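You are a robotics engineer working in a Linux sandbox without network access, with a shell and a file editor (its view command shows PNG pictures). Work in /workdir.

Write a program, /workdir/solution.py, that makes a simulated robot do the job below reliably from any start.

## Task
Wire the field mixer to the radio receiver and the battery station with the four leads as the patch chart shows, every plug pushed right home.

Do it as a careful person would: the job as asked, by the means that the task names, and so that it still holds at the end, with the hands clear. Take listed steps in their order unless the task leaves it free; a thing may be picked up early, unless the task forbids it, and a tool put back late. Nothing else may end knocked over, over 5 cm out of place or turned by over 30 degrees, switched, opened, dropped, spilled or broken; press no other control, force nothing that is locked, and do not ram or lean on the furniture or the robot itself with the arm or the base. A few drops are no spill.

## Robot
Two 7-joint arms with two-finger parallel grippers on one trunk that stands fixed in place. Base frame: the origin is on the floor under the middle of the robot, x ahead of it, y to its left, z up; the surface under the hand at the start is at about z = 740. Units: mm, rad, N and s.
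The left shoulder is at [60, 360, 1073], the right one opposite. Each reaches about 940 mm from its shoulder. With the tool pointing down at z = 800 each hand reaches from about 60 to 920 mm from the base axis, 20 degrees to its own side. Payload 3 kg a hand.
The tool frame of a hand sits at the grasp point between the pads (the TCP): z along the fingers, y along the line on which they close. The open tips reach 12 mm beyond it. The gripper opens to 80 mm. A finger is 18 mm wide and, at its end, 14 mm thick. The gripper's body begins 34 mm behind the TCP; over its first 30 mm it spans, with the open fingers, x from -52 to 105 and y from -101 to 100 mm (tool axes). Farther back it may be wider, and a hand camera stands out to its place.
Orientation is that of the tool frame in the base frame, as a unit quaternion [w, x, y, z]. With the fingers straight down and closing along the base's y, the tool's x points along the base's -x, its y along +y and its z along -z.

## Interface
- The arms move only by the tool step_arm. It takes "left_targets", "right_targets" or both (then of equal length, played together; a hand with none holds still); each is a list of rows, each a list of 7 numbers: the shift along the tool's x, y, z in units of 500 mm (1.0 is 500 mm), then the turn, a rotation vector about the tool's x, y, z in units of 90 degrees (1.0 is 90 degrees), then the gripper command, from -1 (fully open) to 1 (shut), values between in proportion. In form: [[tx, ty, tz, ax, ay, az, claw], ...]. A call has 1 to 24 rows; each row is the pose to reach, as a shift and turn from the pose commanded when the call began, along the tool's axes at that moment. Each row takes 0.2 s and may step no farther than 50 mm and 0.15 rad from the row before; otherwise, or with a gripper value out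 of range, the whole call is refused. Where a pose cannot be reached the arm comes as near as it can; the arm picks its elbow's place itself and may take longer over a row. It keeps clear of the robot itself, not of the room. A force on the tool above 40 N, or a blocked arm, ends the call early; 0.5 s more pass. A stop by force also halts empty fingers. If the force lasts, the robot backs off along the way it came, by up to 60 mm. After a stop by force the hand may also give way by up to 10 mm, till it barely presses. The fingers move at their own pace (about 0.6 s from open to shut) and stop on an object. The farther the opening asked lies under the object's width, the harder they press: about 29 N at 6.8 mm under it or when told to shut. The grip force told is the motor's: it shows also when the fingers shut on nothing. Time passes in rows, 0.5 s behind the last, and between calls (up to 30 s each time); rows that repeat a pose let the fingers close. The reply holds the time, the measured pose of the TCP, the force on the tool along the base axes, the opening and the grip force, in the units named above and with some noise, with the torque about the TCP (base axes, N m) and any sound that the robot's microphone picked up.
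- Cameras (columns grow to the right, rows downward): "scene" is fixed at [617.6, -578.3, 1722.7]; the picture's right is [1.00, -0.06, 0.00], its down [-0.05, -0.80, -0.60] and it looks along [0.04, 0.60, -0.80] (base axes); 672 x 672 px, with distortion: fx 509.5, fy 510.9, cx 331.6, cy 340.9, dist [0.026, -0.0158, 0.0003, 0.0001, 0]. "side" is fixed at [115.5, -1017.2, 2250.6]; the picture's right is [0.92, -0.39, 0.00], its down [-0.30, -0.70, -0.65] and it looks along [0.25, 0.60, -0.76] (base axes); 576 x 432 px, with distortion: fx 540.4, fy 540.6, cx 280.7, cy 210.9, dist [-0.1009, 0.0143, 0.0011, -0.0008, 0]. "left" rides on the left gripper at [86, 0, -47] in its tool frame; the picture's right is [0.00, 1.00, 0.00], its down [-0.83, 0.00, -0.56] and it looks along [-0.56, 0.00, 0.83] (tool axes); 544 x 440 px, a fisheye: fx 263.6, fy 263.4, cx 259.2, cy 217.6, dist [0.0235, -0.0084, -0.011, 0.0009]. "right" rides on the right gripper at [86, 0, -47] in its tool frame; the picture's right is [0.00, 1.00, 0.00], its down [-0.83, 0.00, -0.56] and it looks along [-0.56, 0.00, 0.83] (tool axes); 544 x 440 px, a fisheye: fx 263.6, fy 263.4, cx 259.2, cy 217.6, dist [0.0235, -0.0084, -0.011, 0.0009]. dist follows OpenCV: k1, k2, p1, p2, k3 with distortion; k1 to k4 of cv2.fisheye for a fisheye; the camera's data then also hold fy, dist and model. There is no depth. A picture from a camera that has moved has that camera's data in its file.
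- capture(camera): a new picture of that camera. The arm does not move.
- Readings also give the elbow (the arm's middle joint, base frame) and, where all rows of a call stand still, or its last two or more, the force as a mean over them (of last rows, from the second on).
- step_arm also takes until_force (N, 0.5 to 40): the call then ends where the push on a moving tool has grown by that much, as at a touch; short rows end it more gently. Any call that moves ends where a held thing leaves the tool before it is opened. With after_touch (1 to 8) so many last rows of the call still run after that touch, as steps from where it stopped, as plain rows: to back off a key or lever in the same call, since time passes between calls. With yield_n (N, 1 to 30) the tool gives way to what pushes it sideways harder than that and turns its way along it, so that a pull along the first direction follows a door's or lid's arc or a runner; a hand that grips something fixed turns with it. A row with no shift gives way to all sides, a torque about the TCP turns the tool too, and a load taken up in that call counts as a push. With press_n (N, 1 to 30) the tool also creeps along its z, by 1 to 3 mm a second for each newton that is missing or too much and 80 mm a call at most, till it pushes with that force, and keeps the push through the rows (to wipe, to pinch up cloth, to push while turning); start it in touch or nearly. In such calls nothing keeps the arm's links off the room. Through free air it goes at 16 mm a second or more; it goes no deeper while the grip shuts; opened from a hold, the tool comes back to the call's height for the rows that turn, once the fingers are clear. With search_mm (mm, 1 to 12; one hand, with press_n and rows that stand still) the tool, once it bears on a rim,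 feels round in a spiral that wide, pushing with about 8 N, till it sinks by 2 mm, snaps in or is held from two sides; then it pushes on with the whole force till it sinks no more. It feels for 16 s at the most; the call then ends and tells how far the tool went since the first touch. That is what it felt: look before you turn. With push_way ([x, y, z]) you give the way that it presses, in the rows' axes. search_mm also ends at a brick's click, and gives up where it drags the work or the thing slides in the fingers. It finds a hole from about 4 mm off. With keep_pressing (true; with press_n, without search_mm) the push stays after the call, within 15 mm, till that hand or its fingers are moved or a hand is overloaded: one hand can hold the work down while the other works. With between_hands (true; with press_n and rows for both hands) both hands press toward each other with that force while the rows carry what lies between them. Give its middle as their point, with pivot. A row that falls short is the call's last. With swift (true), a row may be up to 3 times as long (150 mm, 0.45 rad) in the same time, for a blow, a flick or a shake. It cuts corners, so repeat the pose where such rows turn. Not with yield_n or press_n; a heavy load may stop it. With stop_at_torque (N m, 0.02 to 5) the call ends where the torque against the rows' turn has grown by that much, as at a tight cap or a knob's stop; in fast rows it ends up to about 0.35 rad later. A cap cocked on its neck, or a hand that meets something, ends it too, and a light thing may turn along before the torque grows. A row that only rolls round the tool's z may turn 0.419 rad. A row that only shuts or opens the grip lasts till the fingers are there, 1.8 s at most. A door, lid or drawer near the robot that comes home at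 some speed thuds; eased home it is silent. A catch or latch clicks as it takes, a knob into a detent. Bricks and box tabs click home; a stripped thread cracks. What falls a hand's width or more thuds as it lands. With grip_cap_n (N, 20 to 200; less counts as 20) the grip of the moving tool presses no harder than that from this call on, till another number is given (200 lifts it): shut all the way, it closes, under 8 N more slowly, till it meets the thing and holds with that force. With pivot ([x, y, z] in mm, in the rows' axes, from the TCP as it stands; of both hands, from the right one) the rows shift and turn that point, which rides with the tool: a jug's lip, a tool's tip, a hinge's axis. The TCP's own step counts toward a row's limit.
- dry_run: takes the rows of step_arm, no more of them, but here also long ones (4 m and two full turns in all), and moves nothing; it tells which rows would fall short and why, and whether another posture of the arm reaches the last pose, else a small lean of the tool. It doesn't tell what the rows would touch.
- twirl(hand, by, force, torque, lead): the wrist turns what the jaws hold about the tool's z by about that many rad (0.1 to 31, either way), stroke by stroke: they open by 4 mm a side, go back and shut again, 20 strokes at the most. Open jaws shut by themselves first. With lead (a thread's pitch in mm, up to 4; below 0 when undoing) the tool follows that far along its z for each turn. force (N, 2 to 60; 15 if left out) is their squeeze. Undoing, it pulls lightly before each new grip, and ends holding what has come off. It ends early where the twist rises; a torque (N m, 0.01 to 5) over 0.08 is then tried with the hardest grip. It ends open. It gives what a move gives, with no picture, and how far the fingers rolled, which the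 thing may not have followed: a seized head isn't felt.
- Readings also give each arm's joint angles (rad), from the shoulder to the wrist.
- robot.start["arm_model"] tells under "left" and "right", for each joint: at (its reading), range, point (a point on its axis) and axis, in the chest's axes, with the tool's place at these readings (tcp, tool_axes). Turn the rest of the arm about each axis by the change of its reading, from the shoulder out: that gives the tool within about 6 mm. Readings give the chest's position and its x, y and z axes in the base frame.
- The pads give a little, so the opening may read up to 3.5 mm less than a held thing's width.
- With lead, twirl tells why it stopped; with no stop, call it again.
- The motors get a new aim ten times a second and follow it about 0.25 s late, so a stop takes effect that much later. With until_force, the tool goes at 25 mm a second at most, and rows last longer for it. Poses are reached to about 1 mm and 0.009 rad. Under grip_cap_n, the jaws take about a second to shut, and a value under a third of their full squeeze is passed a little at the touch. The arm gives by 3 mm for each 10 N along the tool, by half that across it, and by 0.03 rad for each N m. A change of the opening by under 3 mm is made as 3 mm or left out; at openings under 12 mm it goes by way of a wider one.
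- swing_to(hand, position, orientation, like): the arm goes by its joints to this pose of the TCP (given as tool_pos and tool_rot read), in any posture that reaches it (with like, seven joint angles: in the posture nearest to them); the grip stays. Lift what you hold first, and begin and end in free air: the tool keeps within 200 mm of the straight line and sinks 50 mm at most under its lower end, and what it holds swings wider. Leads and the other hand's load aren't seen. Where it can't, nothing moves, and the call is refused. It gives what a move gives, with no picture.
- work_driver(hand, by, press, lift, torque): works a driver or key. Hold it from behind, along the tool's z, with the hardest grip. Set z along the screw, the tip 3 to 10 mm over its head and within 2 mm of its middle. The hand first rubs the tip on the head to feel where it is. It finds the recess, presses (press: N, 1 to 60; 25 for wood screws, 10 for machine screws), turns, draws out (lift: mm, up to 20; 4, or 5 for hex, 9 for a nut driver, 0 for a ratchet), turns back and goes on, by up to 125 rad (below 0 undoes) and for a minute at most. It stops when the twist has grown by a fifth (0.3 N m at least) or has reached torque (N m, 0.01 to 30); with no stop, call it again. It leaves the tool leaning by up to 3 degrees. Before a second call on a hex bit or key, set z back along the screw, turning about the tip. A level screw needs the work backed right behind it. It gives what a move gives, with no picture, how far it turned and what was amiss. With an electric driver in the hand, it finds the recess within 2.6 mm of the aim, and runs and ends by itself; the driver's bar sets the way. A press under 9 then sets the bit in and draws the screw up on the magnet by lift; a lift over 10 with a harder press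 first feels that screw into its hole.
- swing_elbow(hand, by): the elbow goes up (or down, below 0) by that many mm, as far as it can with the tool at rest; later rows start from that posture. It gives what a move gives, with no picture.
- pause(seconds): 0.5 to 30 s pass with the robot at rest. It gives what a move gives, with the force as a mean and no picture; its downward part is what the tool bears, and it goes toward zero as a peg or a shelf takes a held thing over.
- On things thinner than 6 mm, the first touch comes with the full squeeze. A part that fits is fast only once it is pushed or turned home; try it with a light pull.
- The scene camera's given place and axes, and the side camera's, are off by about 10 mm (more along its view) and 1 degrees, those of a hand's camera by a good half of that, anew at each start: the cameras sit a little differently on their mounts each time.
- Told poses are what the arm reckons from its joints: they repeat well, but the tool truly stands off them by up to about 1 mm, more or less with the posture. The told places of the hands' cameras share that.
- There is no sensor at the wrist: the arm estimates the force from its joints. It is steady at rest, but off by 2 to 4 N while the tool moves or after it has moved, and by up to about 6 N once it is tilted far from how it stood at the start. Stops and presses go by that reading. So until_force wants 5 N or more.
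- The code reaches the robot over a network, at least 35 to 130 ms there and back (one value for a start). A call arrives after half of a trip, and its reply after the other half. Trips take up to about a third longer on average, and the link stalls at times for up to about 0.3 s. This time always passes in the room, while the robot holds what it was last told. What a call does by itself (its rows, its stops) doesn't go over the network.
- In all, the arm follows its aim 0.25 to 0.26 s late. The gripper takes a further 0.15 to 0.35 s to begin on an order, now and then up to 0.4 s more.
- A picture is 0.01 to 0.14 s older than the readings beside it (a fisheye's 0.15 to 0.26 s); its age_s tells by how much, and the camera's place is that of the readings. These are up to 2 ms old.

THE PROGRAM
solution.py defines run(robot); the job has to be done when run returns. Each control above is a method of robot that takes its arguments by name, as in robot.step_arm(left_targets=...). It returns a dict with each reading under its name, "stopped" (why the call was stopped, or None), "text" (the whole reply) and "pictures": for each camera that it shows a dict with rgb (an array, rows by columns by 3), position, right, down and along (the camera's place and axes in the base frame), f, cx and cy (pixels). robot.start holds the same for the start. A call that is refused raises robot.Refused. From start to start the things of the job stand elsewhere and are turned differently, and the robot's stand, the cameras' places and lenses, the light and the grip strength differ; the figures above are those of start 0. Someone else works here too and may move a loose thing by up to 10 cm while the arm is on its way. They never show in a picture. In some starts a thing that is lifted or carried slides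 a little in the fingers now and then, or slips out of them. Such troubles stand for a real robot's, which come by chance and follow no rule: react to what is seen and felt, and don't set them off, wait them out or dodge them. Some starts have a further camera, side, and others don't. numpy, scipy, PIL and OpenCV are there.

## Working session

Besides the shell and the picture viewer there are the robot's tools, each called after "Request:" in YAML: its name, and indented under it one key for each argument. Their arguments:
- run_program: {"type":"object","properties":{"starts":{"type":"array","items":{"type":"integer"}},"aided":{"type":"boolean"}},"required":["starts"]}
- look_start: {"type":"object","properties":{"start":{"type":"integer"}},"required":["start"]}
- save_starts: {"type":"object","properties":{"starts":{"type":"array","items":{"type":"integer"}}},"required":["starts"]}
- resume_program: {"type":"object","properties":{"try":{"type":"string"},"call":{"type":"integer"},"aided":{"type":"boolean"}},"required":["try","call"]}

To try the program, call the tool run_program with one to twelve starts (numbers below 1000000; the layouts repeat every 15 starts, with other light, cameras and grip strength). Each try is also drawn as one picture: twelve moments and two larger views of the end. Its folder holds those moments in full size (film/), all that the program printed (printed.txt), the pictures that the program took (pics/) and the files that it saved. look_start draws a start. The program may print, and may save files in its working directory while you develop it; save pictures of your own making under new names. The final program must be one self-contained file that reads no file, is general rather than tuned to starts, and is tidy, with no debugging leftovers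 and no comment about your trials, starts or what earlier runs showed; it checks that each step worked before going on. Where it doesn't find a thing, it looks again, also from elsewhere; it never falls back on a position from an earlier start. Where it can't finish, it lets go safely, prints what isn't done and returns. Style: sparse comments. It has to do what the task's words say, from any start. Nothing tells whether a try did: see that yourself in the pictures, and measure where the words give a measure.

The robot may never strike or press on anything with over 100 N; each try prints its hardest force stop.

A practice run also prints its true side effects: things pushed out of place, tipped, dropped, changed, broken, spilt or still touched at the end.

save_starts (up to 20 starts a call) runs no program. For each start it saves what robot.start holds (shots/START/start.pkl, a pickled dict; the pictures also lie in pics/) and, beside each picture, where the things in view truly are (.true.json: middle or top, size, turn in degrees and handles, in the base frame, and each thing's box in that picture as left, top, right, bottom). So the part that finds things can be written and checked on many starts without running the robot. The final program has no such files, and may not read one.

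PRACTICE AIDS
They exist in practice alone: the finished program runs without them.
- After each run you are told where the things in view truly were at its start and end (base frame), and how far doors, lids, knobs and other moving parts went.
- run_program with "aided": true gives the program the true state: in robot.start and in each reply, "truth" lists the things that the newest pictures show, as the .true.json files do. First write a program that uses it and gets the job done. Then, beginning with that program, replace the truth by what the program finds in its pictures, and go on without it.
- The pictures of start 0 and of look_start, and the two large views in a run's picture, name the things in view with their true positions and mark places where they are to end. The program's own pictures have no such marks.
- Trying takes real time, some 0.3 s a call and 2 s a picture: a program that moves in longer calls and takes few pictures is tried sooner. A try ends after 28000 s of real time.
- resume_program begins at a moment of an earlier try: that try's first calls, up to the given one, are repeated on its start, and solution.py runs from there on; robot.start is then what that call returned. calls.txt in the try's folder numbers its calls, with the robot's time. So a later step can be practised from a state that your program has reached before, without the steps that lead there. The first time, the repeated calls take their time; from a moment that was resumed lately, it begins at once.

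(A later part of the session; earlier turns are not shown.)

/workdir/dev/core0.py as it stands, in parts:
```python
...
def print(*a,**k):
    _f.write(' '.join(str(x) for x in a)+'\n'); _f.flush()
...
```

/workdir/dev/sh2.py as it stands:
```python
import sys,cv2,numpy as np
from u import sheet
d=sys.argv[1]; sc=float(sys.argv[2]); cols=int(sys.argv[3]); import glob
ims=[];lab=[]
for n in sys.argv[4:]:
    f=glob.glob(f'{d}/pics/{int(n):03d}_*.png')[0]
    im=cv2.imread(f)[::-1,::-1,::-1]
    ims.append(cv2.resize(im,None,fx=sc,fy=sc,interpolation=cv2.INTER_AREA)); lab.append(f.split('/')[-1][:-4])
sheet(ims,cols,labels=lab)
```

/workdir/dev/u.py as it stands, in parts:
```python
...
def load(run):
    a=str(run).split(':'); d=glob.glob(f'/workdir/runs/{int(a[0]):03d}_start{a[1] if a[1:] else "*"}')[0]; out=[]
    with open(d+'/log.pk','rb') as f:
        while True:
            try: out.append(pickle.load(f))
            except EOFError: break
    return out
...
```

View /workdir/dev/a.png

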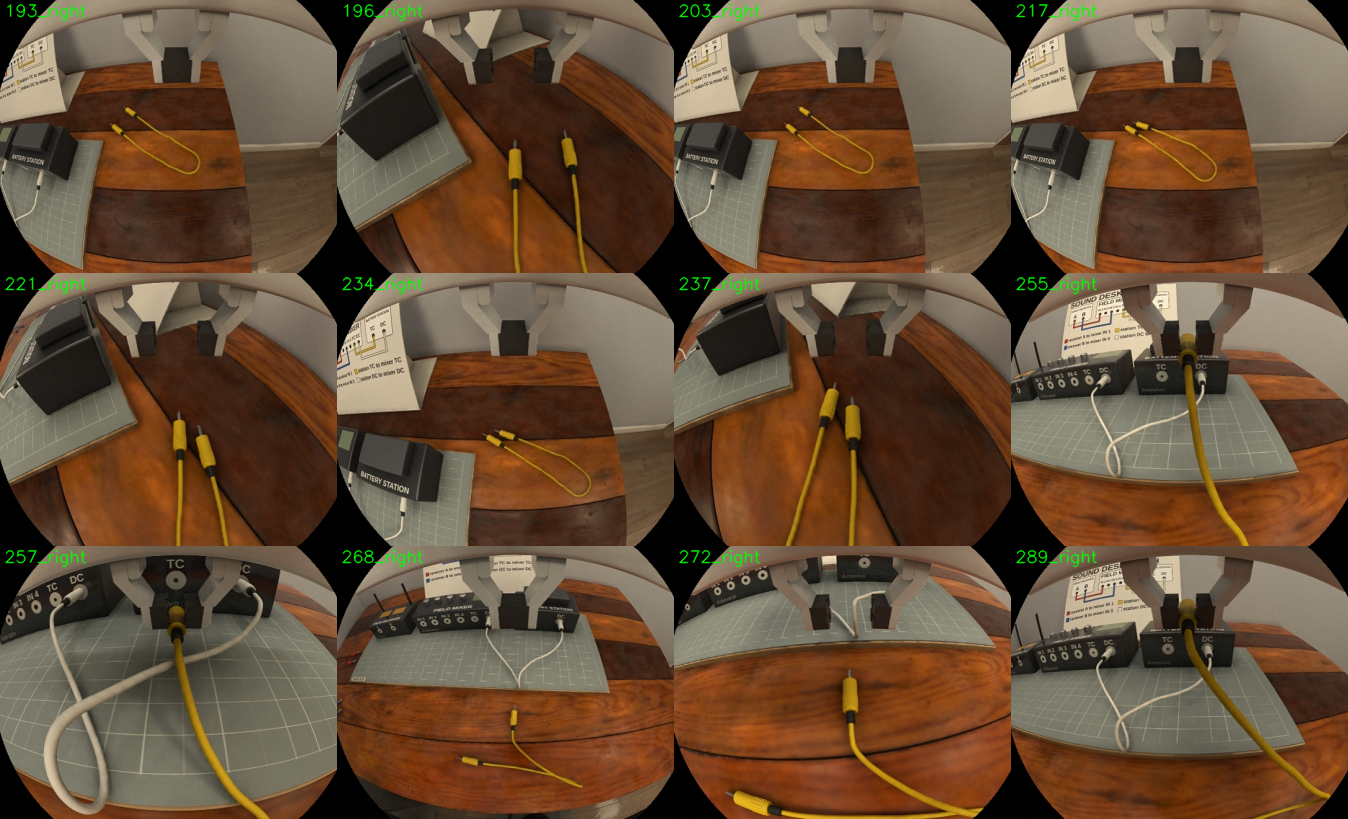

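Request:
run_program:
  starts: [432132,443143,454154,465165,476176,487187,498198,509209,520220,612342,723463,834584]

```text
start 432132: the program ran to its end; ended at 837 s after 468 calls; force stops 0; side effects: none; picture: runs/050_start432132/film.png
truly, at the start (base frame, mm): red lead middle [686.0, 911.0, 743.0]; red plug middle [712.0, 781.0, 747.0], turned 18.0 degrees; red plug middle [751.0, 795.0, 747.0], turned 19.0 degrees; blue lead middle [520.0, 888.0, 743.0]; blue plug middle [506.0, 756.0, 747.0], turned 2.0 degrees; blue plug middle [548.0, 758.0, 747.0], turned 2.0 degrees; yellow lead middle [710.0, -303.0, 744.0]; yellow plug middle [763.0, -177.0, 746.0], turned 150.0 degrees; yellow plug middle [804.0, -233.0, 746.0], turned 172.0 degrees; white lead middle [696.0, -296.0, 745.0]; white plug middle [665.0, -178.0, 746.0], turned -173.0 degrees; white plug middle [702.0, -174.0, 746.0], turned -134.0 degrees; battery station middle [726.0, 39.0, 797.0], turned -91.0 degrees; radio receiver middle [736.0, 544.0, 826.0], turned -91.0 degrees; field mixer middle [731.0, 289.0, 793.0], turned -91.0 degrees; work board middle [646.0, 291.0, 745.0], turned -91.0 degrees
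truly, at the end (base frame, mm): red lead middle [567.0, 488.0, 781.0]; red plug middle [686.0, 586.0, 791.0], turned 96.0 degrees; red plug middle [681.0, 391.0, 791.0], turned 90.0 degrees; blue lead middle [570.0, 412.0, 770.0]; blue plug middle [684.0, 516.0, 791.0], turned 98.0 degrees; blue plug middle [680.0, 311.0, 791.0], turned 88.0 degrees; yellow lead middle [563.0, 156.0, 776.0]; yellow plug middle [669.0, 77.0, 791.0], turned 83.0 degrees; yellow plug middle [670.0, 231.0, 791.0], turned 89.0 degrees; white lead middle [557.0, 105.0, 773.0]; white plug middle [664.0, 7.0, 791.0], turned 79.0 degrees; white plug middle [667.0, 191.0, 791.0], turned 176.0 degrees; radio receiver middle [739.0, 545.0, 826.0], turned -91.0 degrees
truly, parts that move: lens case lid turns from 0 (shut) to 100 (open) degrees: 100 at the start, 100 to 100 on the way, 100 at the end

start 443143: the program ran to its end; ended at 860 s after 477 calls; force stops 0; side effects: none; picture: runs/050_start443143/film.png
truly, at the start (base frame, mm): red lead middle [697.0, 894.0, 743.0]; red plug middle [705.0, 761.0, 747.0], turned 11.0 degrees; red plug middle [746.0, 770.0, 747.0], turned 11.0 degrees; blue lead middle [505.0, 904.0, 743.0]; blue plug middle [548.0, 778.0, 747.0], turned 26.0 degrees; blue plug middle [585.0, 798.0, 747.0], turned 27.0 degrees; yellow lead middle [798.0, -332.0, 743.0]; yellow plug middle [782.0, -208.0, 746.0], turned 179.0 degrees; yellow plug middle [824.0, -210.0, 746.0], turned 179.0 degrees; white lead middle [702.0, -361.0, 743.0]; white plug middle [686.0, -239.0, 746.0], turned 178.0 degrees; white plug middle [728.0, -241.0, 746.0], turned 178.0 degrees; battery station middle [770.0, 26.0, 797.0], turned -88.0 degrees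; work board middle [675.0, 273.0, 745.0], turned -88.0 degrees; field mixer middle [760.0, 276.0, 793.0], turned -88.0 degrees
truly, at the end (base frame, mm): red lead middle [584.0, 463.0, 781.0]; red plug middle [697.0, 569.0, 791.0], turned 94.0 degrees; red plug middle [704.0, 374.0, 791.0], turned 92.0 degrees; blue lead middle [591.0, 388.0, 770.0]; blue plug middle [699.0, 499.0, 791.0], turned 100.0 degrees; blue plug middle [708.0, 294.0, 791.0], turned 92.0 degrees; yellow lead middle [601.0, 132.0, 776.0]; yellow plug middle [709.0, 59.0, 791.0], turned 90.0 degrees; yellow plug middle [703.0, 213.0, 791.0], turned 92.0 degrees; white lead middle [605.0, 79.0, 777.0]; white plug middle [710.0, -11.0, 791.0], turned 85.0 degrees; white plug middle [702.0, 173.0, 791.0], turned 93.0 degrees; radio receiver middle [752.0, 531.0, 826.0], turned -88.0 degrees

start 454154: the program ran to its end; ended at 839 s after 474 calls; force stops 0; side effects: none; picture: runs/050_start454154/film.png
truly, at the start (base frame, mm): red lead middle [717.0, 829.0, 743.0]; red plug middle [699.0, 697.0, 747.0], turned 0.0 degrees; red plug middle [741.0, 698.0, 747.0], turned 0.0 degrees; blue lead middle [456.0, 865.0, 743.0]; blue plug middle [421.0, 737.0, 747.0], turned -8.0 degrees; blue plug middle [462.0, 733.0, 747.0], turned -8.0 degrees; yellow lead middle [846.0, -331.0, 743.0]; yellow plug middle [813.0, -211.0, 746.0], turned -173.0 degrees; yellow plug middle [855.0, -207.0, 746.0], turned -173.0 degrees; white lead middle [730.0, -357.0, 743.0]; white plug middle [727.0, -234.0, 746.0], turned 172.0 degrees; white plug middle [768.0, -240.0, 746.0], turned 172.0 degrees; battery station middle [731.0, -7.0, 797.0], turned -90.0 degrees
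truly, at the end (base frame, mm): red lead middle [566.0, 438.0, 780.0]; red plug middle [684.0, 538.0, 791.0], turned 95.0 degrees; red plug middle [682.0, 343.0, 791.0], turned 89.0 degrees; blue lead middle [570.0, 362.0, 770.0]; blue plug middle [683.0, 468.0, 791.0], turned 93.0 degrees; blue plug middle [681.0, 263.0, 791.0], turned 89.0 degrees; yellow lead middle [561.0, 108.0, 777.0]; yellow plug middle [672.0, 27.0, 791.0], turned 87.0 degrees; yellow plug middle [673.0, 182.0, 791.0], turned 90.0 degrees; white lead middle [571.0, 73.0, 778.0]; white plug middle [670.0, -43.0, 791.0], turned -60.0 degrees; white plug middle [670.0, 143.0, 791.0], turned 89.0 degrees; radio receiver middle [737.0, 497.0, 826.0], turned -91.0 degrees

start 465165: the program ran to its end; ended at 855 s after 473 calls; force stops 1, the hardest at 40 N; side effects: none; picture: runs/050_start465165/film.png
truly, at the start (base frame, mm): red lead middle [612.0, 847.0, 743.0]; red plug middle [650.0, 720.0, 747.0], turned 24.0 degrees; red plug middle [688.0, 738.0, 747.0], turned 24.0 degrees; blue lead middle [483.0, 786.0, 743.0]; blue plug middle [537.0, 665.0, 747.0], turned 32.0 degrees; blue plug middle [572.0, 688.0, 747.0], turned 32.0 degrees; yellow lead middle [851.0, -386.0, 743.0]; yellow plug middle [849.0, -261.0, 746.0], turned 173.0 degrees; yellow plug middle [891.0, -267.0, 746.0], turned 173.0 degrees; white lead middle [644.0, -414.0, 743.0]; white plug middle [671.0, -294.0, 746.0], turned 158.0 degrees; white plug middle [709.0, -310.0, 746.0], turned 158.0 degrees; camera middle [-30.0, 720.0, 924.0], turned 10.0 degrees; battery station middle [741.0, -38.0, 797.0], turned -88.0 degrees; work board middle [647.0, 208.0, 745.0], turned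 -88.0 degrees
truly, at the end (base frame, mm): red lead middle [556.0, 399.0, 780.0]; red plug middle [670.0, 504.0, 791.0], turned 95.0 degrees; red plug middle [676.0, 309.0, 791.0], turned 92.0 degrees; blue lead middle [564.0, 324.0, 770.0]; blue plug middle [672.0, 434.0, 791.0], turned 100.0 degrees; blue plug middle [679.0, 229.0, 791.0], turned 92.0 degrees; yellow lead middle [566.0, 71.0, 778.0]; yellow plug middle [680.0, -6.0, 791.0], turned 90.0 degrees; yellow plug middle [674.0, 149.0, 791.0], turned 93.0 degrees; white lead middle [577.0, 36.0, 779.0]; white plug middle [680.0, -75.0, 791.0], turned 58.0 degrees; white plug middle [674.0, 109.0, 791.0], turned 92.0 degrees; radio receiver middle [725.0, 466.0, 826.0], turned -88.0 degrees

start 476176: the program ran to its end; ended at 861 s after 480 calls; force stops 0; side effects: none; picture: runs/050_start476176/film.png
truly, at the start (base frame, mm): red lead middle [668.0, 849.0, 743.0]; red plug middle [667.0, 717.0, 747.0], turned 4.0 degrees; red plug middle [708.0, 722.0, 747.0], turned 8.0 degrees; blue lead middle [572.0, 807.0, 743.0]; blue plug middle [581.0, 667.0, 747.0], turned 4.0 degrees; blue plug middle [627.0, 695.0, 747.0], turned 7.0 degrees; yellow lead middle [882.0, -380.0, 743.0]; yellow plug middle [896.0, -256.0, 746.0], turned 165.0 degrees; yellow plug middle [936.0, -268.0, 746.0], turned 165.0 degrees; white lead middle [790.0, -411.0, 743.0]; white plug middle [724.0, -308.0, 746.0], turned -157.0 degrees; white plug middle [763.0, -292.0, 746.0], turned -157.0 degrees; battery station middle [776.0, -45.0, 797.0], turned -93.0 degrees; work board middle [703.0, 208.0, 745.0], turned -93.0 degrees; field mixer middle [788.0, 204.0, 793.0], turned -93.0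 degrees
truly, at the end (base frame, mm): red lead middle [630.0, 407.0, 780.0]; red plug middle [752.0, 502.0, 791.0], turned 97.0 degrees; red plug middle [741.0, 307.0, 791.0], turned 88.0 degrees; blue lead middle [630.0, 331.0, 770.0]; blue plug middle [748.0, 432.0, 791.0], turned 110.0 degrees; blue plug middle [737.0, 227.0, 791.0], turned 87.0 degrees; yellow lead middle [617.0, 75.0, 775.0]; yellow plug middle [718.0, -7.0, 791.0], turned 84.0 degrees; yellow plug middle [725.0, 147.0, 791.0], turned 87.0 degrees; white lead middle [619.0, 21.0, 775.0]; white plug middle [712.0, -77.0, 791.0], turned 73.0 degrees; white plug middle [721.0, 107.0, 791.0], turned 87.0 degrees

start 487187: the program ran to its end; ended at 893 s after 495 calls; force stops 0; side effects: none; picture: runs/050_start487187/film.png
truly, at the start (base frame, mm): red lead middle [636.0, 837.0, 743.0]; red plug middle [700.0, 721.0, 747.0], turned 37.0 degrees; red plug middle [733.0, 747.0, 747.0], turned 37.0 degrees; blue lead middle [530.0, 876.0, 743.0]; blue plug middle [524.0, 743.0, 747.0], turned 5.0 degrees; blue plug middle [566.0, 748.0, 747.0], turned 5.0 degrees; yellow lead middle [859.0, -322.0, 743.0]; yellow plug middle [851.0, -197.0, 746.0], turned 175.0 degrees; yellow plug middle [893.0, -201.0, 746.0], turned 175.0 degrees; white lead middle [722.0, -329.0, 743.0]; white plug middle [689.0, -211.0, 746.0], turned -173.0 degrees; white plug middle [731.0, -207.0, 746.0], turned -173.0 degrees; battery station middle [745.0, 12.0, 797.0], turned -90.0 degrees; radio receiver middle [745.0, 517.0, 826.0], turned -90.0 degrees; work board middle [660.0, 262.0, 745.0], turned -90.0 degrees; field mixer middle [745.0, 262.0, 793.0], turned -90.0 degrees
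truly, at the end (base frame, mm): red lead middle [578.0, 456.0, 780.0]; red plug middle [695.0, 556.0, 791.0], turned 95.0 degrees; red plug middle [695.0, 362.0, 791.0], turned 90.0 degrees; blue lead middle [582.0, 380.0, 770.0]; blue plug middle [695.0, 486.0, 791.0], turned 94.0 degrees; blue plug middle [694.0, 282.0, 791.0], turned 89.0 degrees; yellow lead middle [580.0, 125.0, 776.0]; yellow plug middle [686.0, 47.0, 791.0], turned 88.0 degrees; yellow plug middle [686.0, 202.0, 791.0], turned 90.0 degrees; white lead middle [583.0, 72.0, 777.0]; white plug middle [683.0, -23.0, 791.0], turned 79.0 degrees; white plug middle [683.0, 162.0, 791.0], turned 90.0 degrees; radio receiver middle [749.0, 516.0, 826.0], turned -90.0 degrees

start 498198: the program ran to its end; ended at 841 s after 470 calls; force stops 0; side effects: none; picture: runs/050_start498198/film.png
truly, at the start (base frame, mm): red lead middle [637.0, 915.0, 743.0]; red plug middle [624.0, 783.0, 747.0], turned 2.0 degrees; red plug middle [666.0, 786.0, 747.0], turned 2.0 degrees; blue lead middle [489.0, 828.0, 743.0]; blue plug middle [428.0, 710.0, 747.0], turned -20.0 degrees; blue plug middle [468.0, 697.0, 747.0], turned -20.0 degrees; yellow lead middle [786.0, -275.0, 745.0]; yellow plug middle [836.0, -161.0, 746.0], turned 146.0 degrees; yellow plug middle [870.0, -185.0, 746.0], turned 147.0 degrees; white lead middle [776.0, -301.0, 744.0]; white plug middle [690.0, -211.0, 746.0], turned -147.0 degrees; white plug middle [728.0, -189.0, 746.0], turned -55.0 degrees; battery station middle [754.0, 33.0, 797.0], turned -91.0 degrees; work board middle [673.0, 284.0, 745.0], turned -91.0 degrees; field mixer middle [758.0, 283.0, 793.0], turned -91.0 degrees
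truly, at the end (base frame, mm): red lead middle [593.0, 480.0, 780.0]; red plug middle [708.0, 384.0, 791.0], turned 89.0 degrees; blue lead middle [596.0, 404.0, 770.0]; blue plug middle [707.0, 304.0, 791.0], turned 88.0 degrees; yellow lead middle [591.0, 148.0, 776.0]; yellow plug middle [695.0, 70.0, 791.0], turned 86.0 degrees; yellow plug middle [698.0, 224.0, 791.0], turned 89.0 degrees; white lead middle [587.0, 98.0, 777.0]; white plug middle [691.0, 0.0, 791.0], turned 77.0 degrees; white plug middle [695.0, 184.0, 791.0], turned 90.0 degrees; radio receiver middle [765.0, 538.0, 826.0], turned -91.0 degrees

start 509209: the program ran to its end; ended at 897 s after 505 calls; force stops 1, the hardest at 40 N; side effects: none; picture: runs/050_start509209/film.png
truly, at the start (base frame, mm): red lead middle [701.0, 829.0, 743.0]; red plug middle [689.0, 697.0, 747.0], turned 2.0 degrees; red plug middle [731.0, 700.0, 747.0], turned 2.0 degrees; blue lead middle [449.0, 703.0, 743.0]; blue plug middle [436.0, 571.0, 747.0], turned 2.0 degrees; blue plug middle [478.0, 574.0, 747.0], turned 2.0 degrees; yellow lead middle [772.0, -414.0, 743.0]; yellow plug middle [751.0, -291.0, 746.0], turned -179.0 degrees; yellow plug middle [793.0, -291.0, 746.0], turned -179.0 degrees; white lead middle [668.0, -407.0, 743.0]; white plug middle [642.0, -287.0, 746.0], turned -177.0 degrees; white plug middle [684.0, -286.0, 746.0], turned -177.0 degrees; radio receiver middle [762.0, 459.0, 826.0], turned -89.0 degrees; battery station middle [771.0, -46.0, 797.0], turned -89.0 degrees
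truly, at the end (base frame, mm): red lead middle [608.0, 403.0, 770.0]; red plug middle [713.0, 502.0, 791.0], turned -91.0 degrees; red plug middle [713.0, 304.0, 791.0], turned 91.0 degrees; blue lead middle [597.0, 328.0, 768.0]; blue plug middle [715.0, 224.0, 791.0], turned -89.0 degrees; blue plug middle [712.0, 432.0, 791.0], turned 102.0 degrees; yellow lead middle [603.0, 67.0, 777.0]; yellow plug middle [711.0, -11.0, 791.0], turned 88.0 degrees; yellow plug middle [708.0, 143.0, 791.0], turned 91.0 degrees; white lead middle [612.0, 32.0, 779.0]; white plug middle [710.0, -81.0, 791.0], turned -74.0 degrees; white plug middle [707.0, 103.0, 791.0], turned 91.0 degrees; radio receiver middle [767.0, 461.0, 826.0], turned -91.0 degrees
Setback: the red plug has slid in the fingers.

start 520220: the program ran to its end; ended at 1707 s after 1144 calls; force stops 0; side effects: none; picture: runs/050_start520220/film.png
truly, at the start (base frame, mm): red lead middle [628.0, 865.0, 743.0]; red plug middle [624.0, 732.0, 747.0], turned 6.0 degrees; red plug middle [665.0, 738.0, 747.0], turned 6.0 degrees; blue lead middle [360.0, 817.0, 743.0]; blue plug middle [412.0, 694.0, 747.0], turned 31.0 degrees; blue plug middle [447.0, 717.0, 747.0], turned 31.0 degrees; yellow lead middle [804.0, -308.0, 744.0]; yellow plug middle [820.0, -188.0, 746.0], turned 163.0 degrees; yellow plug middle [862.0, -193.0, 746.0], turned 162.0 degrees; white lead middle [748.0, -323.0, 743.0]; white plug middle [730.0, -197.0, 746.0], turned 2.0 degrees; white plug middle [772.0, -206.0, 746.0], turned -1.0 degrees; work board middle [656.0, 267.0, 745.0], turned -93.0 degrees; battery station middle [726.0, 13.0, 797.0], turned -93.0 degrees
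truly, at the end (base frame, mm): red lead middle [584.0, 464.0, 775.0]; red plug middle [707.0, 560.0, 791.0], turned 92.0 degrees; red plug middle [695.0, 366.0, 791.0], turned 86.0 degrees; blue lead middle [579.0, 399.0, 769.0]; blue plug middle [690.0, 286.0, 791.0], turned -94.0 degrees; blue plug middle [702.0, 490.0, 791.0], turned 92.0 degrees; yellow lead middle [497.0, 186.0, 754.0]; yellow plug middle [677.0, 206.0, 791.0], turned -91.0 degrees; yellow plug middle [404.0, 33.0, 746.0], turned -13.0 degrees; white lead middle [558.0, 109.0, 770.0]; white plug middle [642.0, 27.0, 791.0], turned 57.0 degrees; white plug middle [673.0, 166.0, 791.0], turned 87.0 degrees; radio receiver middle [758.0, 517.0, 826.0], turned -94.0 degrees
 fingers.
Setback: something is under the right hand's fingers.
Setback: something is under the right hand's fingers.
Setback: something is under the right hand's fingers.
Setback: something is under the right hand's fingers.
Setback: something is under the right hand's fingers.
Setback: something is under the right hand's fingers.
Setback: something is under the right hand's fingers.
Setback: something is under the right hand's fingers.
Setback: something is under the right hand's fingers.
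Setback: something is under the right hand's fingers.
Setback: something is under the right hand's fingers.
Setback: something is under the right hand's fingers.
Setback: something is under the right hand's fingers.
Setback: something is under the right hand's fingers.
Setback: something is under the right hand's fingers.
Setback: something is under the right hand's fingers.
Setback: something is under the right hand's fingers.
Setback: something is under the right hand's fingers.
Setback: something is under the right hand's fingers.
Setback: something is under the right hand's fingers.
Setback: something is under the right hand's fingers.
Setback: something is under the right hand's fingers.
Setback: something is under the right hand's fingers.
Setback: something is under the right hand's fingers.
Setback: something is under the right hand's fingers.
Setback: something is under the right hand's fingers.
Setback: something is under the right hand's fingers.
Setback: something is under the right hand's fingers.
Setback: something is under the right hand's fingers.
Setback: something is under the right hand's fingers.
Setback: something is under the right hand's fingers.
Setback: something is under the right hand's fingers.
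Setback: something is under the right hand's fingers.
Setback: something is under the right hand's fingers.
Setback: something is under the right hand's fingers.
Setback: something is under the right hand's fingers.
Setback: something is under the right hand's fingers.
Setback: something is under the right hand's fingers.
Setback: something is under the right hand's fingers.
Setback: something is under the right hand's fingers.
Setback: something is under the right hand's fingers.
Setback: something is under the right hand's fingers.
Setback: something is under the right hand's fingers.
Setback: something is under the right hand's fingers.
Setback: the yellow plug is not in the fingers.
Not done: the yellow plug is not home in the station's socket TC.

start 612342: the program ran to its end; ended at 846 s after 490 calls; force stops 0; side effects: none; picture: runs/050_start612342/film.png
truly, at the start (base frame, mm): red lead middle [686.0, 911.0, 743.0]; red plug middle [712.0, 781.0, 747.0], turned 18.0 degrees; red plug middle [751.0, 795.0, 747.0], turned 19.0 degrees; blue lead middle [520.0, 888.0, 743.0]; blue plug middle [506.0, 756.0, 747.0], turned 2.0 degrees; blue plug middle [548.0, 758.0, 747.0], turned 2.0 degrees; yellow lead middle [710.0, -303.0, 744.0]; yellow plug middle [763.0, -177.0, 746.0], turned 150.0 degrees; yellow plug middle [804.0, -233.0, 746.0], turned 172.0 degrees; white lead middle [696.0, -296.0, 745.0]; white plug middle [665.0, -178.0, 746.0], turned -173.0 degrees; white plug middle [702.0, -174.0, 746.0], turned -134.0 degrees; battery station middle [726.0, 39.0, 797.0], turned -91.0 degrees; field mixer middle [731.0, 289.0, 793.0], turned -91.0 degrees; work board middle [646.0, 291.0, 745.0], turned -91.0 degrees
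truly, at the end (base frame, mm): red lead middle [566.0, 487.0, 782.0]; red plug middle [686.0, 585.0, 791.0], turned 95.0 degrees; red plug middle [681.0, 390.0, 791.0], turned -127.0 degrees; blue lead middle [569.0, 411.0, 771.0]; blue plug middle [685.0, 515.0, 791.0], turned 95.0 degrees; blue plug middle [680.0, 310.0, 791.0], turned 88.0 degrees; yellow lead middle [564.0, 156.0, 776.0]; yellow plug middle [670.0, 78.0, 791.0], turned 85.0 degrees; yellow plug middle [670.0, 230.0, 791.0], turned 89.0 degrees; white lead middle [562.0, 105.0, 778.0]; white plug middle [664.0, 9.0, 791.0], turned 85.0 degrees; white plug middle [667.0, 190.0, 791.0], turned 90.0 degrees; radio receiver middle [740.0, 544.0, 826.0], turned -91.0 degrees
Setback: the left hand was stopped: stopped in row 4 (left hand): the held thing left the tool; the commanded pose is now the measured one.

start 723463: the program ran to its end; ended at 826 s after 475 calls; force stops 0; side effects: none; picture: runs/050_start723463/film.png
truly, at the start (base frame, mm): red lead middle [697.0, 894.0, 743.0]; red plug middle [705.0, 761.0, 747.0], turned 11.0 degrees; red plug middle [746.0, 771.0, 747.0], turned 11.0 degrees; blue lead middle [505.0, 904.0, 743.0]; blue plug middle [548.0, 778.0, 747.0], turned 26.0 degrees; blue plug middle [585.0, 798.0, 747.0], turned 27.0 degrees; yellow lead middle [798.0, -331.0, 743.0]; yellow plug middle [782.0, -207.0, 746.0], turned 179.0 degrees; yellow plug middle [824.0, -209.0, 746.0], turned 179.0 degrees; white lead middle [702.0, -361.0, 743.0]; white plug middle [686.0, -239.0, 746.0], turned 178.0 degrees; white plug middle [728.0, -241.0, 746.0], turned 178.0 degrees; camera middle [-30.0, 770.0, 924.0], turned 10.0 degrees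; battery station middle [770.0, 27.0, 797.0], turned -88.0 degrees
truly, at the end (base frame, mm): red lead middle [584.0, 463.0, 781.0]; red plug middle [696.0, 569.0, 791.0], turned 104.0 degrees; red plug middle [705.0, 375.0, 791.0], turned 93.0 degrees; blue lead middle [591.0, 388.0, 770.0]; blue plug middle [699.0, 499.0, 791.0], turned 102.0 degrees; blue plug middle [708.0, 295.0, 791.0], turned 92.0 degrees; yellow lead middle [601.0, 133.0, 776.0]; yellow plug middle [710.0, 59.0, 791.0], turned 91.0 degrees; yellow plug middle [703.0, 214.0, 791.0], turned 92.0 degrees; white lead middle [607.0, 100.0, 781.0]; white plug middle [711.0, -11.0, 791.0], turned -70.0 degrees; white plug middle [702.0, 175.0, 791.0], turned 92.0 degrees; radio receiver middle [752.0, 531.0, 826.0], turned -88.0 degrees

start 834584: the program ran to its end; ended at 800 s after 470 calls; force stops 0; side effects: none; picture: runs/050_start834584/film.png
truly, at the start (base frame, mm): red lead middle [717.0, 829.0, 743.0]; red plug middle [699.0, 697.0, 747.0], turned 0.0 degrees; red plug middle [741.0, 698.0, 747.0], turned 0.0 degrees; blue lead middle [456.0, 865.0, 743.0]; blue plug middle [421.0, 737.0, 747.0], turned -8.0 degrees; blue plug middle [462.0, 733.0, 747.0], turned -8.0 degrees; yellow lead middle [846.0, -331.0, 743.0]; yellow plug middle [813.0, -211.0, 746.0], turned -173.0 degrees; yellow plug middle [855.0, -207.0, 746.0], turned -173.0 degrees; white lead middle [730.0, -357.0, 743.0]; white plug middle [727.0, -234.0, 746.0], turned 172.0 degrees; white plug middle [768.0, -240.0, 746.0], turned 172.0 degrees; battery station middle [731.0, -7.0, 797.0], turned -90.0 degrees; radio receiver middle [734.0, 498.0, 826.0], turned -90.0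 degrees; field mixer middle [733.0, 243.0, 793.0], turned -90.0 degrees; work board middle [648.0, 243.0, 745.0], turned -90.0 degrees
truly, at the end (base frame, mm): red lead middle [566.0, 438.0, 781.0]; red plug middle [683.0, 538.0, 791.0], turned 98.0 degrees; red plug middle [681.0, 343.0, 791.0], turned 90.0 degrees; blue lead middle [569.0, 363.0, 770.0]; blue plug middle [683.0, 468.0, 791.0], turned 98.0 degrees; blue plug middle [681.0, 263.0, 791.0], turned 89.0 degrees; yellow lead middle [562.0, 109.0, 778.0]; yellow plug middle [672.0, 28.0, 791.0], turned 88.0 degrees; yellow plug middle [673.0, 183.0, 791.0], turned 90.0 degrees; white lead middle [569.0, 53.0, 777.0]; white plug middle [669.0, -42.0, 791.0], turned 81.0 degrees; white plug middle [670.0, 142.0, 791.0], turned 90.0 degrees; radio receiver middle [737.0, 498.0, 826.0], turned -91.0 degrees
```

```bash
cd /workdir; uniq -c runs/050_start520220/printed.txt; ls runs/050_start520220/pics | grep png | sort -n | sed 's/.png//; s/_right/r/; s/_left/l/' | tr '\n' ' ' | cut -c1-1500
```

```text
      1 Setback: the yellow plug lies too close to a device.
     49 Setback: something is under the right hand's fingers.
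      1 Setback: the yellow plug is not in the fingers.
      1 Not done: the yellow plug is not home in the station's socket TC.
000l 000r 000_scene 000_side 006l 008l 011l 013l 016l 018l 021l 023l 026l 028l 032l 039r 042r 044r 047r 049r 052r 054r 057r 059r 064r 068r 090r 092r 114r 118r 122r 143l 146l 159l 161l 180l 187r 190r 196r 212r 215r 225r 228r 238r 241r 251r 254r 264r 267r 277r 280r 289r 293r 302r 305r 315r 318r 328r 331r 340r 343r 353r 356r 366r 369r 378r 381r 391r 394r 403r 407r 416r 419r 428r 432r 443l 446l 465l 467l 494l 498l 501l 513l 515l 542l 546l 549l 566l 568l 594l 598l 601l 612l 614l 634l 638l 642l 646l 650l 654l 660r 664r 668r 673r 676r 685r 688r 697r 700r 709r 713r 722r 725r 734r 737r 741r 750r 753r 763r 766r 775r 778r 787r 790r 800r 803r 812r 815r 824r 827r 836r 839r 849r 852r 861r 864r 868r 877r 880r 889r 892r 902r 905r 914r 917r 928l 932l 936l 940l 944l 951r 955r 959r 963r 966r 975r 978r 987r 990r 1000r 1003r 1012r 1015r 1024r 1027r 1036r 1039r 1048r 1051r 1061r 1064r 1073r 1076r 1085r 1088r 1097r 1100r 1113r 1117r 1137l 1140l 1156l 1158l 1180l 1184l 1188l 1192l 1198r 1202r 1206r 
```

View /workdir/runs/050_start520220/film.png

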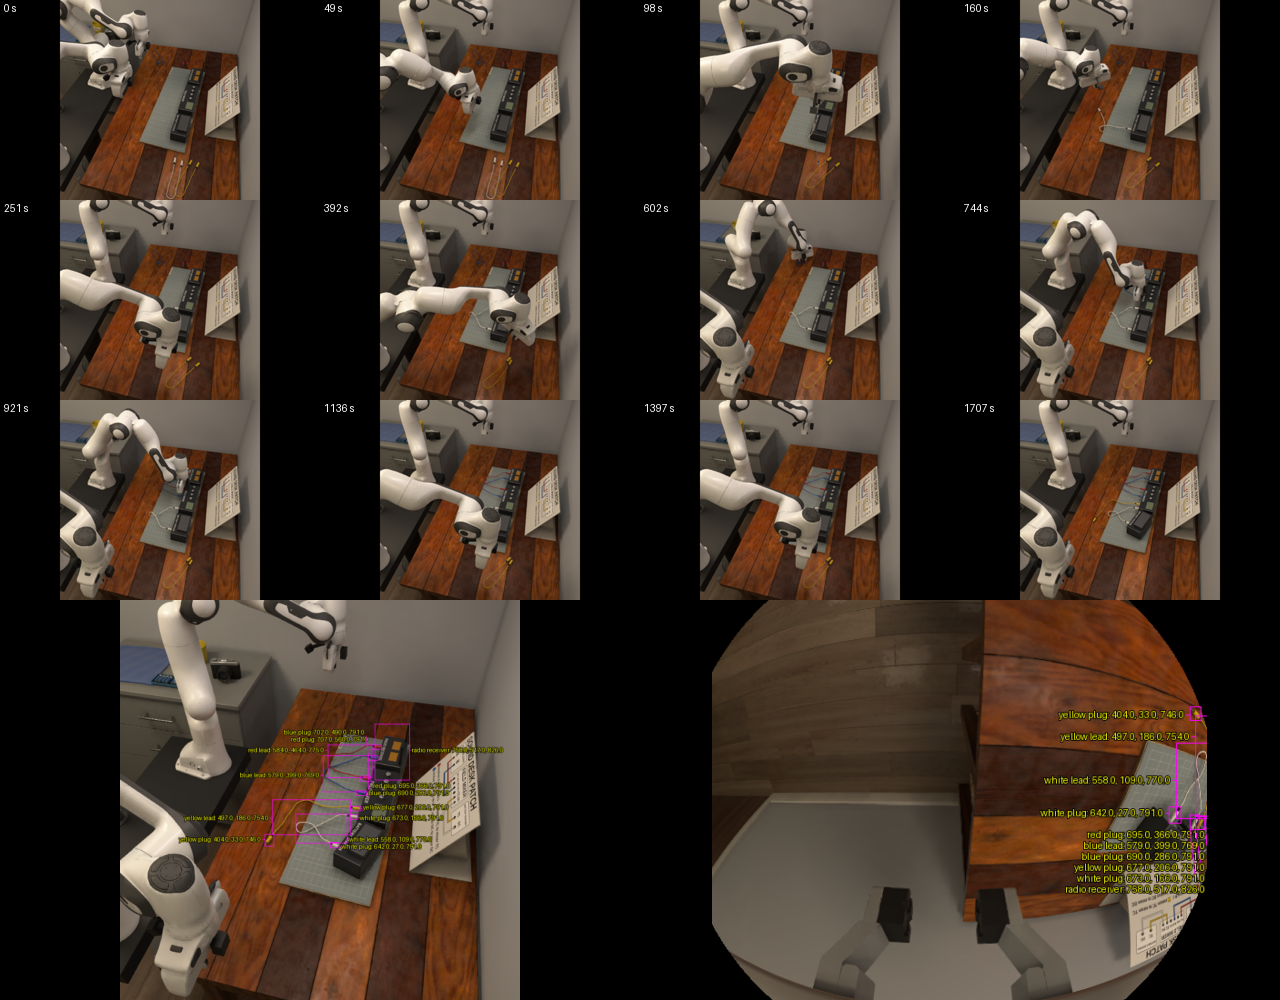

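```bash
cd /workdir/dev; python sh2.py ../runs/050_start520220 0.62 4 187 190 196 212 215 225 228 241 254 432 685 868 1100 1113 1117 1198; sed -n '160,200p' ../runs/050_start520220/calls.txt | awk '{printf "%s:%s:%s ", $1,$2,substr($4,1,4)}' | sed 's/:step//g'
```

```text
160:259.3 161:260.3 162:262.4:swin 163:263.3 164:263.4:capt 165:268.7:swin 166:270.2 167:271.2 168:272.7 169:274.9 170:276.8 171:278.8 172:279.7 173:282.2 174:283.8 175:285.1 176:290.0:swin 177:290.9 178:291.0:capt 179:293.7:swin 180:295.4 181:295.5:capt 182:297.0 183:298.9 184:300.1 185:301.3 186:302.9 187:304.0 188:305.9:swin 189:306.9 190:306.9:capt 191:310.0:swin 192:311.8 193:311.8:capt 194:313.4 195:315.3 196:316.4 197:317.4 198:318.9 199:320.1 200:322.0:swin 
```

View /workdir/dev/a.png

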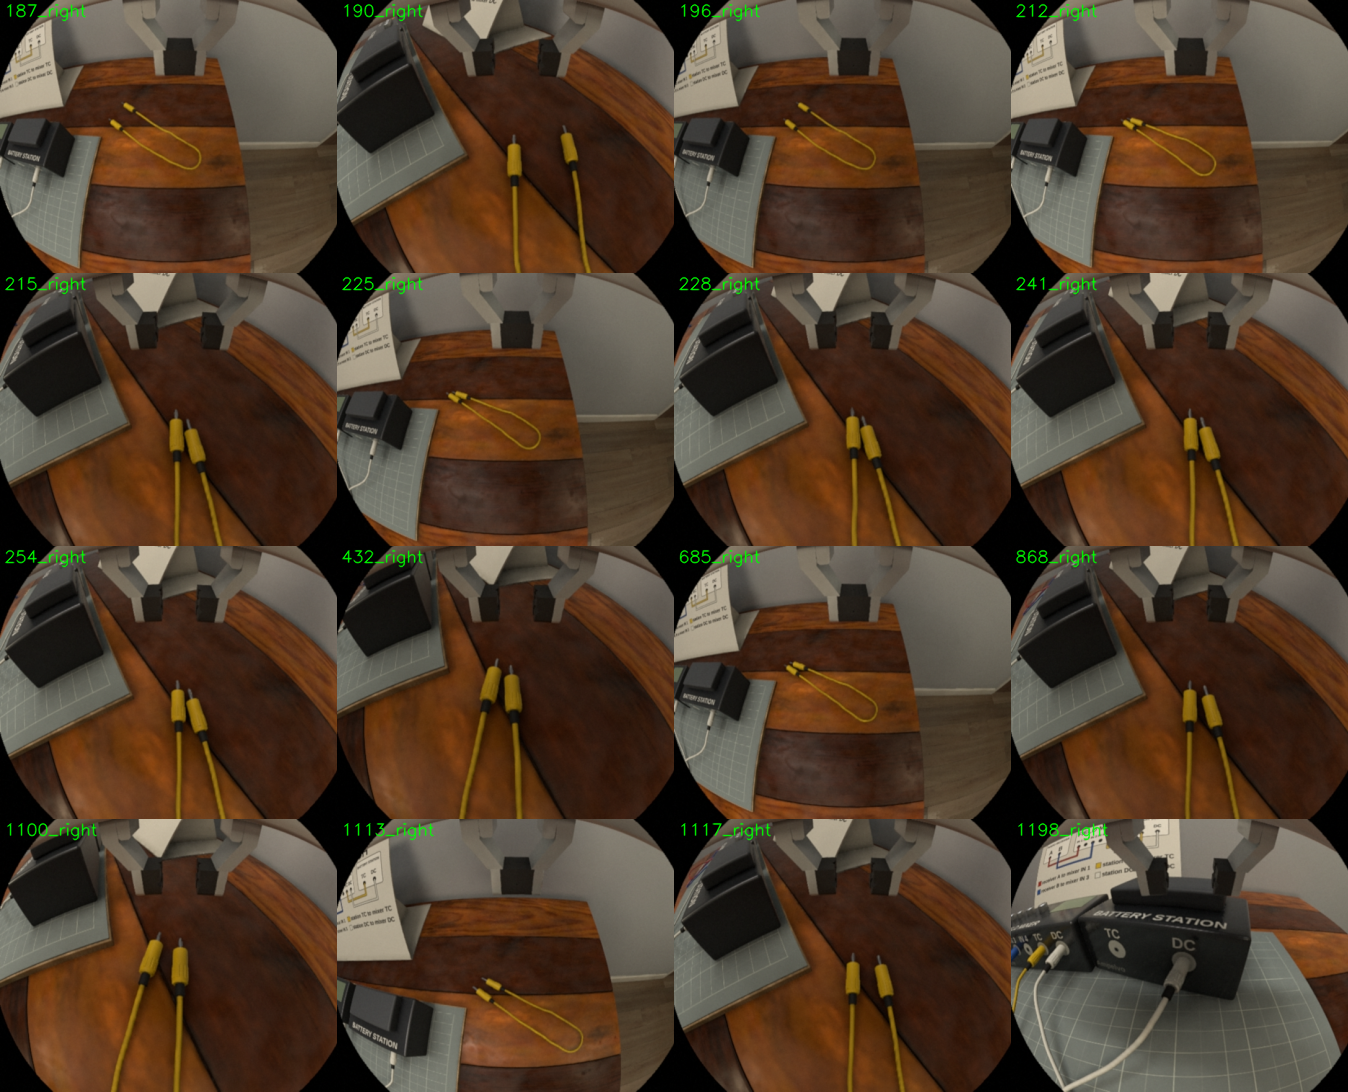

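```bash
cd /workdir/dev; python sh2.py ../runs/050_start520220 0.8 3 1137 1140 1156 1158 1180 1202; n=$(grep -c . ../runs/050_start520220/calls.txt); sed -n '1045,1100p' ../runs/050_start520220/calls.txt | awk '{printf "%s:%s:%s ", $1,$2,substr($4,1,4)}' | sed 's/:step//g'; echo; python - <<'E'
import json,glob
f=sorted(glob.glob('/workdir/shots/*/pics/*scene*.true.json'))[0]
for t in json.load(open(f)):
    if isinstance(t,dict) and any(k in t.get('name','') for k in('station','mixer','receiver','board','chart')): print({k:v for k,v in t.items() if k!='box'})
E
ls ../runs/050_start520220/film
```

```text
1045:1544.9 1046:1547.1:swin 1047:1548.1 1048:1548.1:capt 1049:1550.5:swin 1050:1552.3 1051:1552.3:capt 1052:1553.8 1053:1555.5 1054:1556.2 1055:1558.4 1056:1560.3 1057:1562.3 1058:1564.2 1059:1565.2 1060:1566.3 1061:1567.7 1062:1572.8 1063:1574.8 1064:1575.9 1065:1577.1 1066:1578.4 1067:1581.5:swin 1068:1582.2 1069:1584.6:swin 1070:1586.0 1071:1586.1:capt 1072:1588.8:swin 1073:1590.7 1074:1590.8:capt 1075:1592.3 1076:1593.8 1077:1595.9 1078:1597.9 1079:1599.8 1080:1600.8 1081:1601.9 1082:1603.3 1083:1607.8 1084:1612.0 1085:1613.1 1086:1617.1 1087:1622.5 1088:1623.9 1089:1624.7:swin 1090:1624.8:capt 1091:1627.2 1092:1627.2:capt 1093:1628.7 1094:1630.2 1095:1631.4 1096:1632.5 1097:1633.7 1098:1634.8 1099:1636.0 1100:1637.1 
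00_0s.png
01_49s.png
02_98s.png
03_160s.png
04_251s.png
05_392s.png
06_602s.png
07_744s.png
08_921s.png
09_1136s.png
10_1397s.png
11_1707s.png
```

View /workdir/dev/a.png

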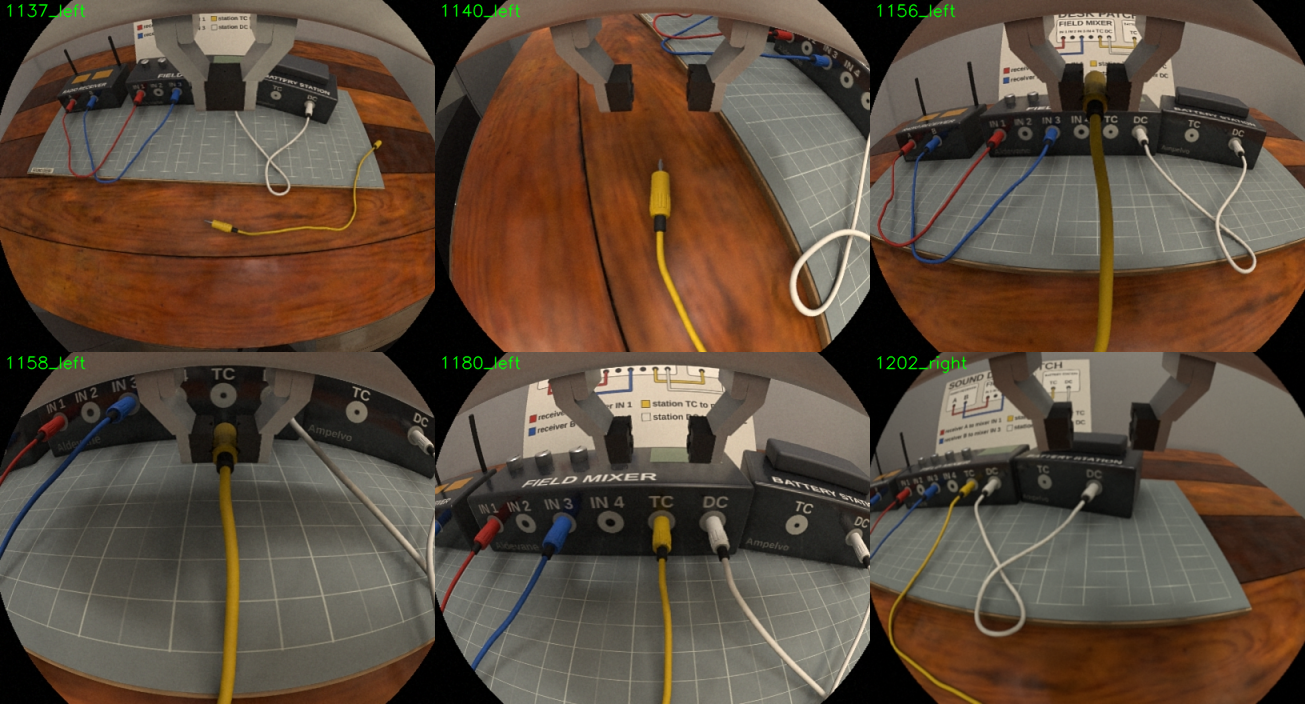

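```bash
cd /workdir/dev; python - <<'E'
from u import *
seen={}
for r in ('45','46'):
  for e in load(r):
    for t in e['truth'] or []:
        if any(k in t['name'] for k in('station','mixer','receiver','board','chart')): seen[t['name']]={k:v for k,v in t.items() if k not in('box','name')}
for k,v in seen.items(): print(k,v)
E
cd ..; grep -c "" /dev/null; for f in runs/0{38,39,43,44,47,49,50}_start*/printed.txt; do s=$(basename $(dirname $f)); n=${s#*start}; grep -h "under the\|too close\|not in the fingers" $f | sort | uniq -c | sed "s/^/$s L$((n%15))/"; done | cut -c1-110; for f in runs/0{38,39,43,47}_start*/dbg.txt; do s=$(basename $(dirname $f)); n=${s#*start}; c=$(grep -c "^# rake" $f); [ $c -gt 0 ] && echo -n "$s L$((n%15)) rakes $c; "; done
```

```text
field mixer {'centre': [771.0, 243.0, 793.0], 'size': [260.0, 98.0, 84.0], 'yaw': -84.0, 'tilt': 0, 'foot_top_z': [751.0, 835.0]}
work board {'centre': [680.0, 243.0, 745.0], 'size': [800.0, 290.0, 11.0], 'yaw': -89.0, 'tilt': 0, 'foot_top_z': [740.0, 751.0]}
battery station {'centre': [770.0, -5.0, 797.0], 'size': [170.0, 98.0, 92.0], 'yaw': -88.0, 'tilt': 0, 'foot_top_z': [751.0, 843.0]}
patch chart {'centre': [955.0, 267.0, 873.0], 'size': [420.0, 193.0, 265.0], 'yaw': -91.0, 'tilt': 0, 'foot_top_z': [740.0, 1005.0]}
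radio receiver {'centre': [759.0, 500.0, 826.0], 'size': [180.0, 98.0, 151.0], 'yaw': -89.0, 'tilt': 0, 'foot_top_z': [751.0, 902.0]}
0
039_start24004 L4      1 Setback: something is under the left hand's fingers.
039_start24004 L4      2 Setback: something is under the right hand's fingers.
039_start35009 L14      1 Setback: the white plug is not in the fingers.
044_start177007 L7      1 Setback: the white plug is not in the fingers.
049_start355055 L5      1 Setback: the yellow plug is not in the fingers.
049_start355055 L5      1 Setback: the yellow plug lies too close to a device.
050_start520220 L5     49 Setback: something is under the right hand's fingers.
050_start520220 L5      1 Setback: the yellow plug is not in the fingers.
050_start520220 L5      1 Setback: the yellow plug lies too close to a device.
038_start2031 L6 rakes 1; 038_start5061 L6 rakes 1; 038_start6072 L12 rakes 1; 039_start20010 L0 rakes 1; 039_start21001 L1 rakes 1; 039_start22007 L2 rakes 1; 039_start31006 L1 rakes 1; 039_start32012 L2 rakes 1; 043_start2031 L6 rakes 1; 043_start30000 L0 rakes 1; 043_start5061 L6 rakes 1; 047_start122012 L2 rakes 1; 047_start2031 L6 rakes 1; 047_start243012 L12 rakes 1; 047_start5061 L6 rakes 1; 
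```

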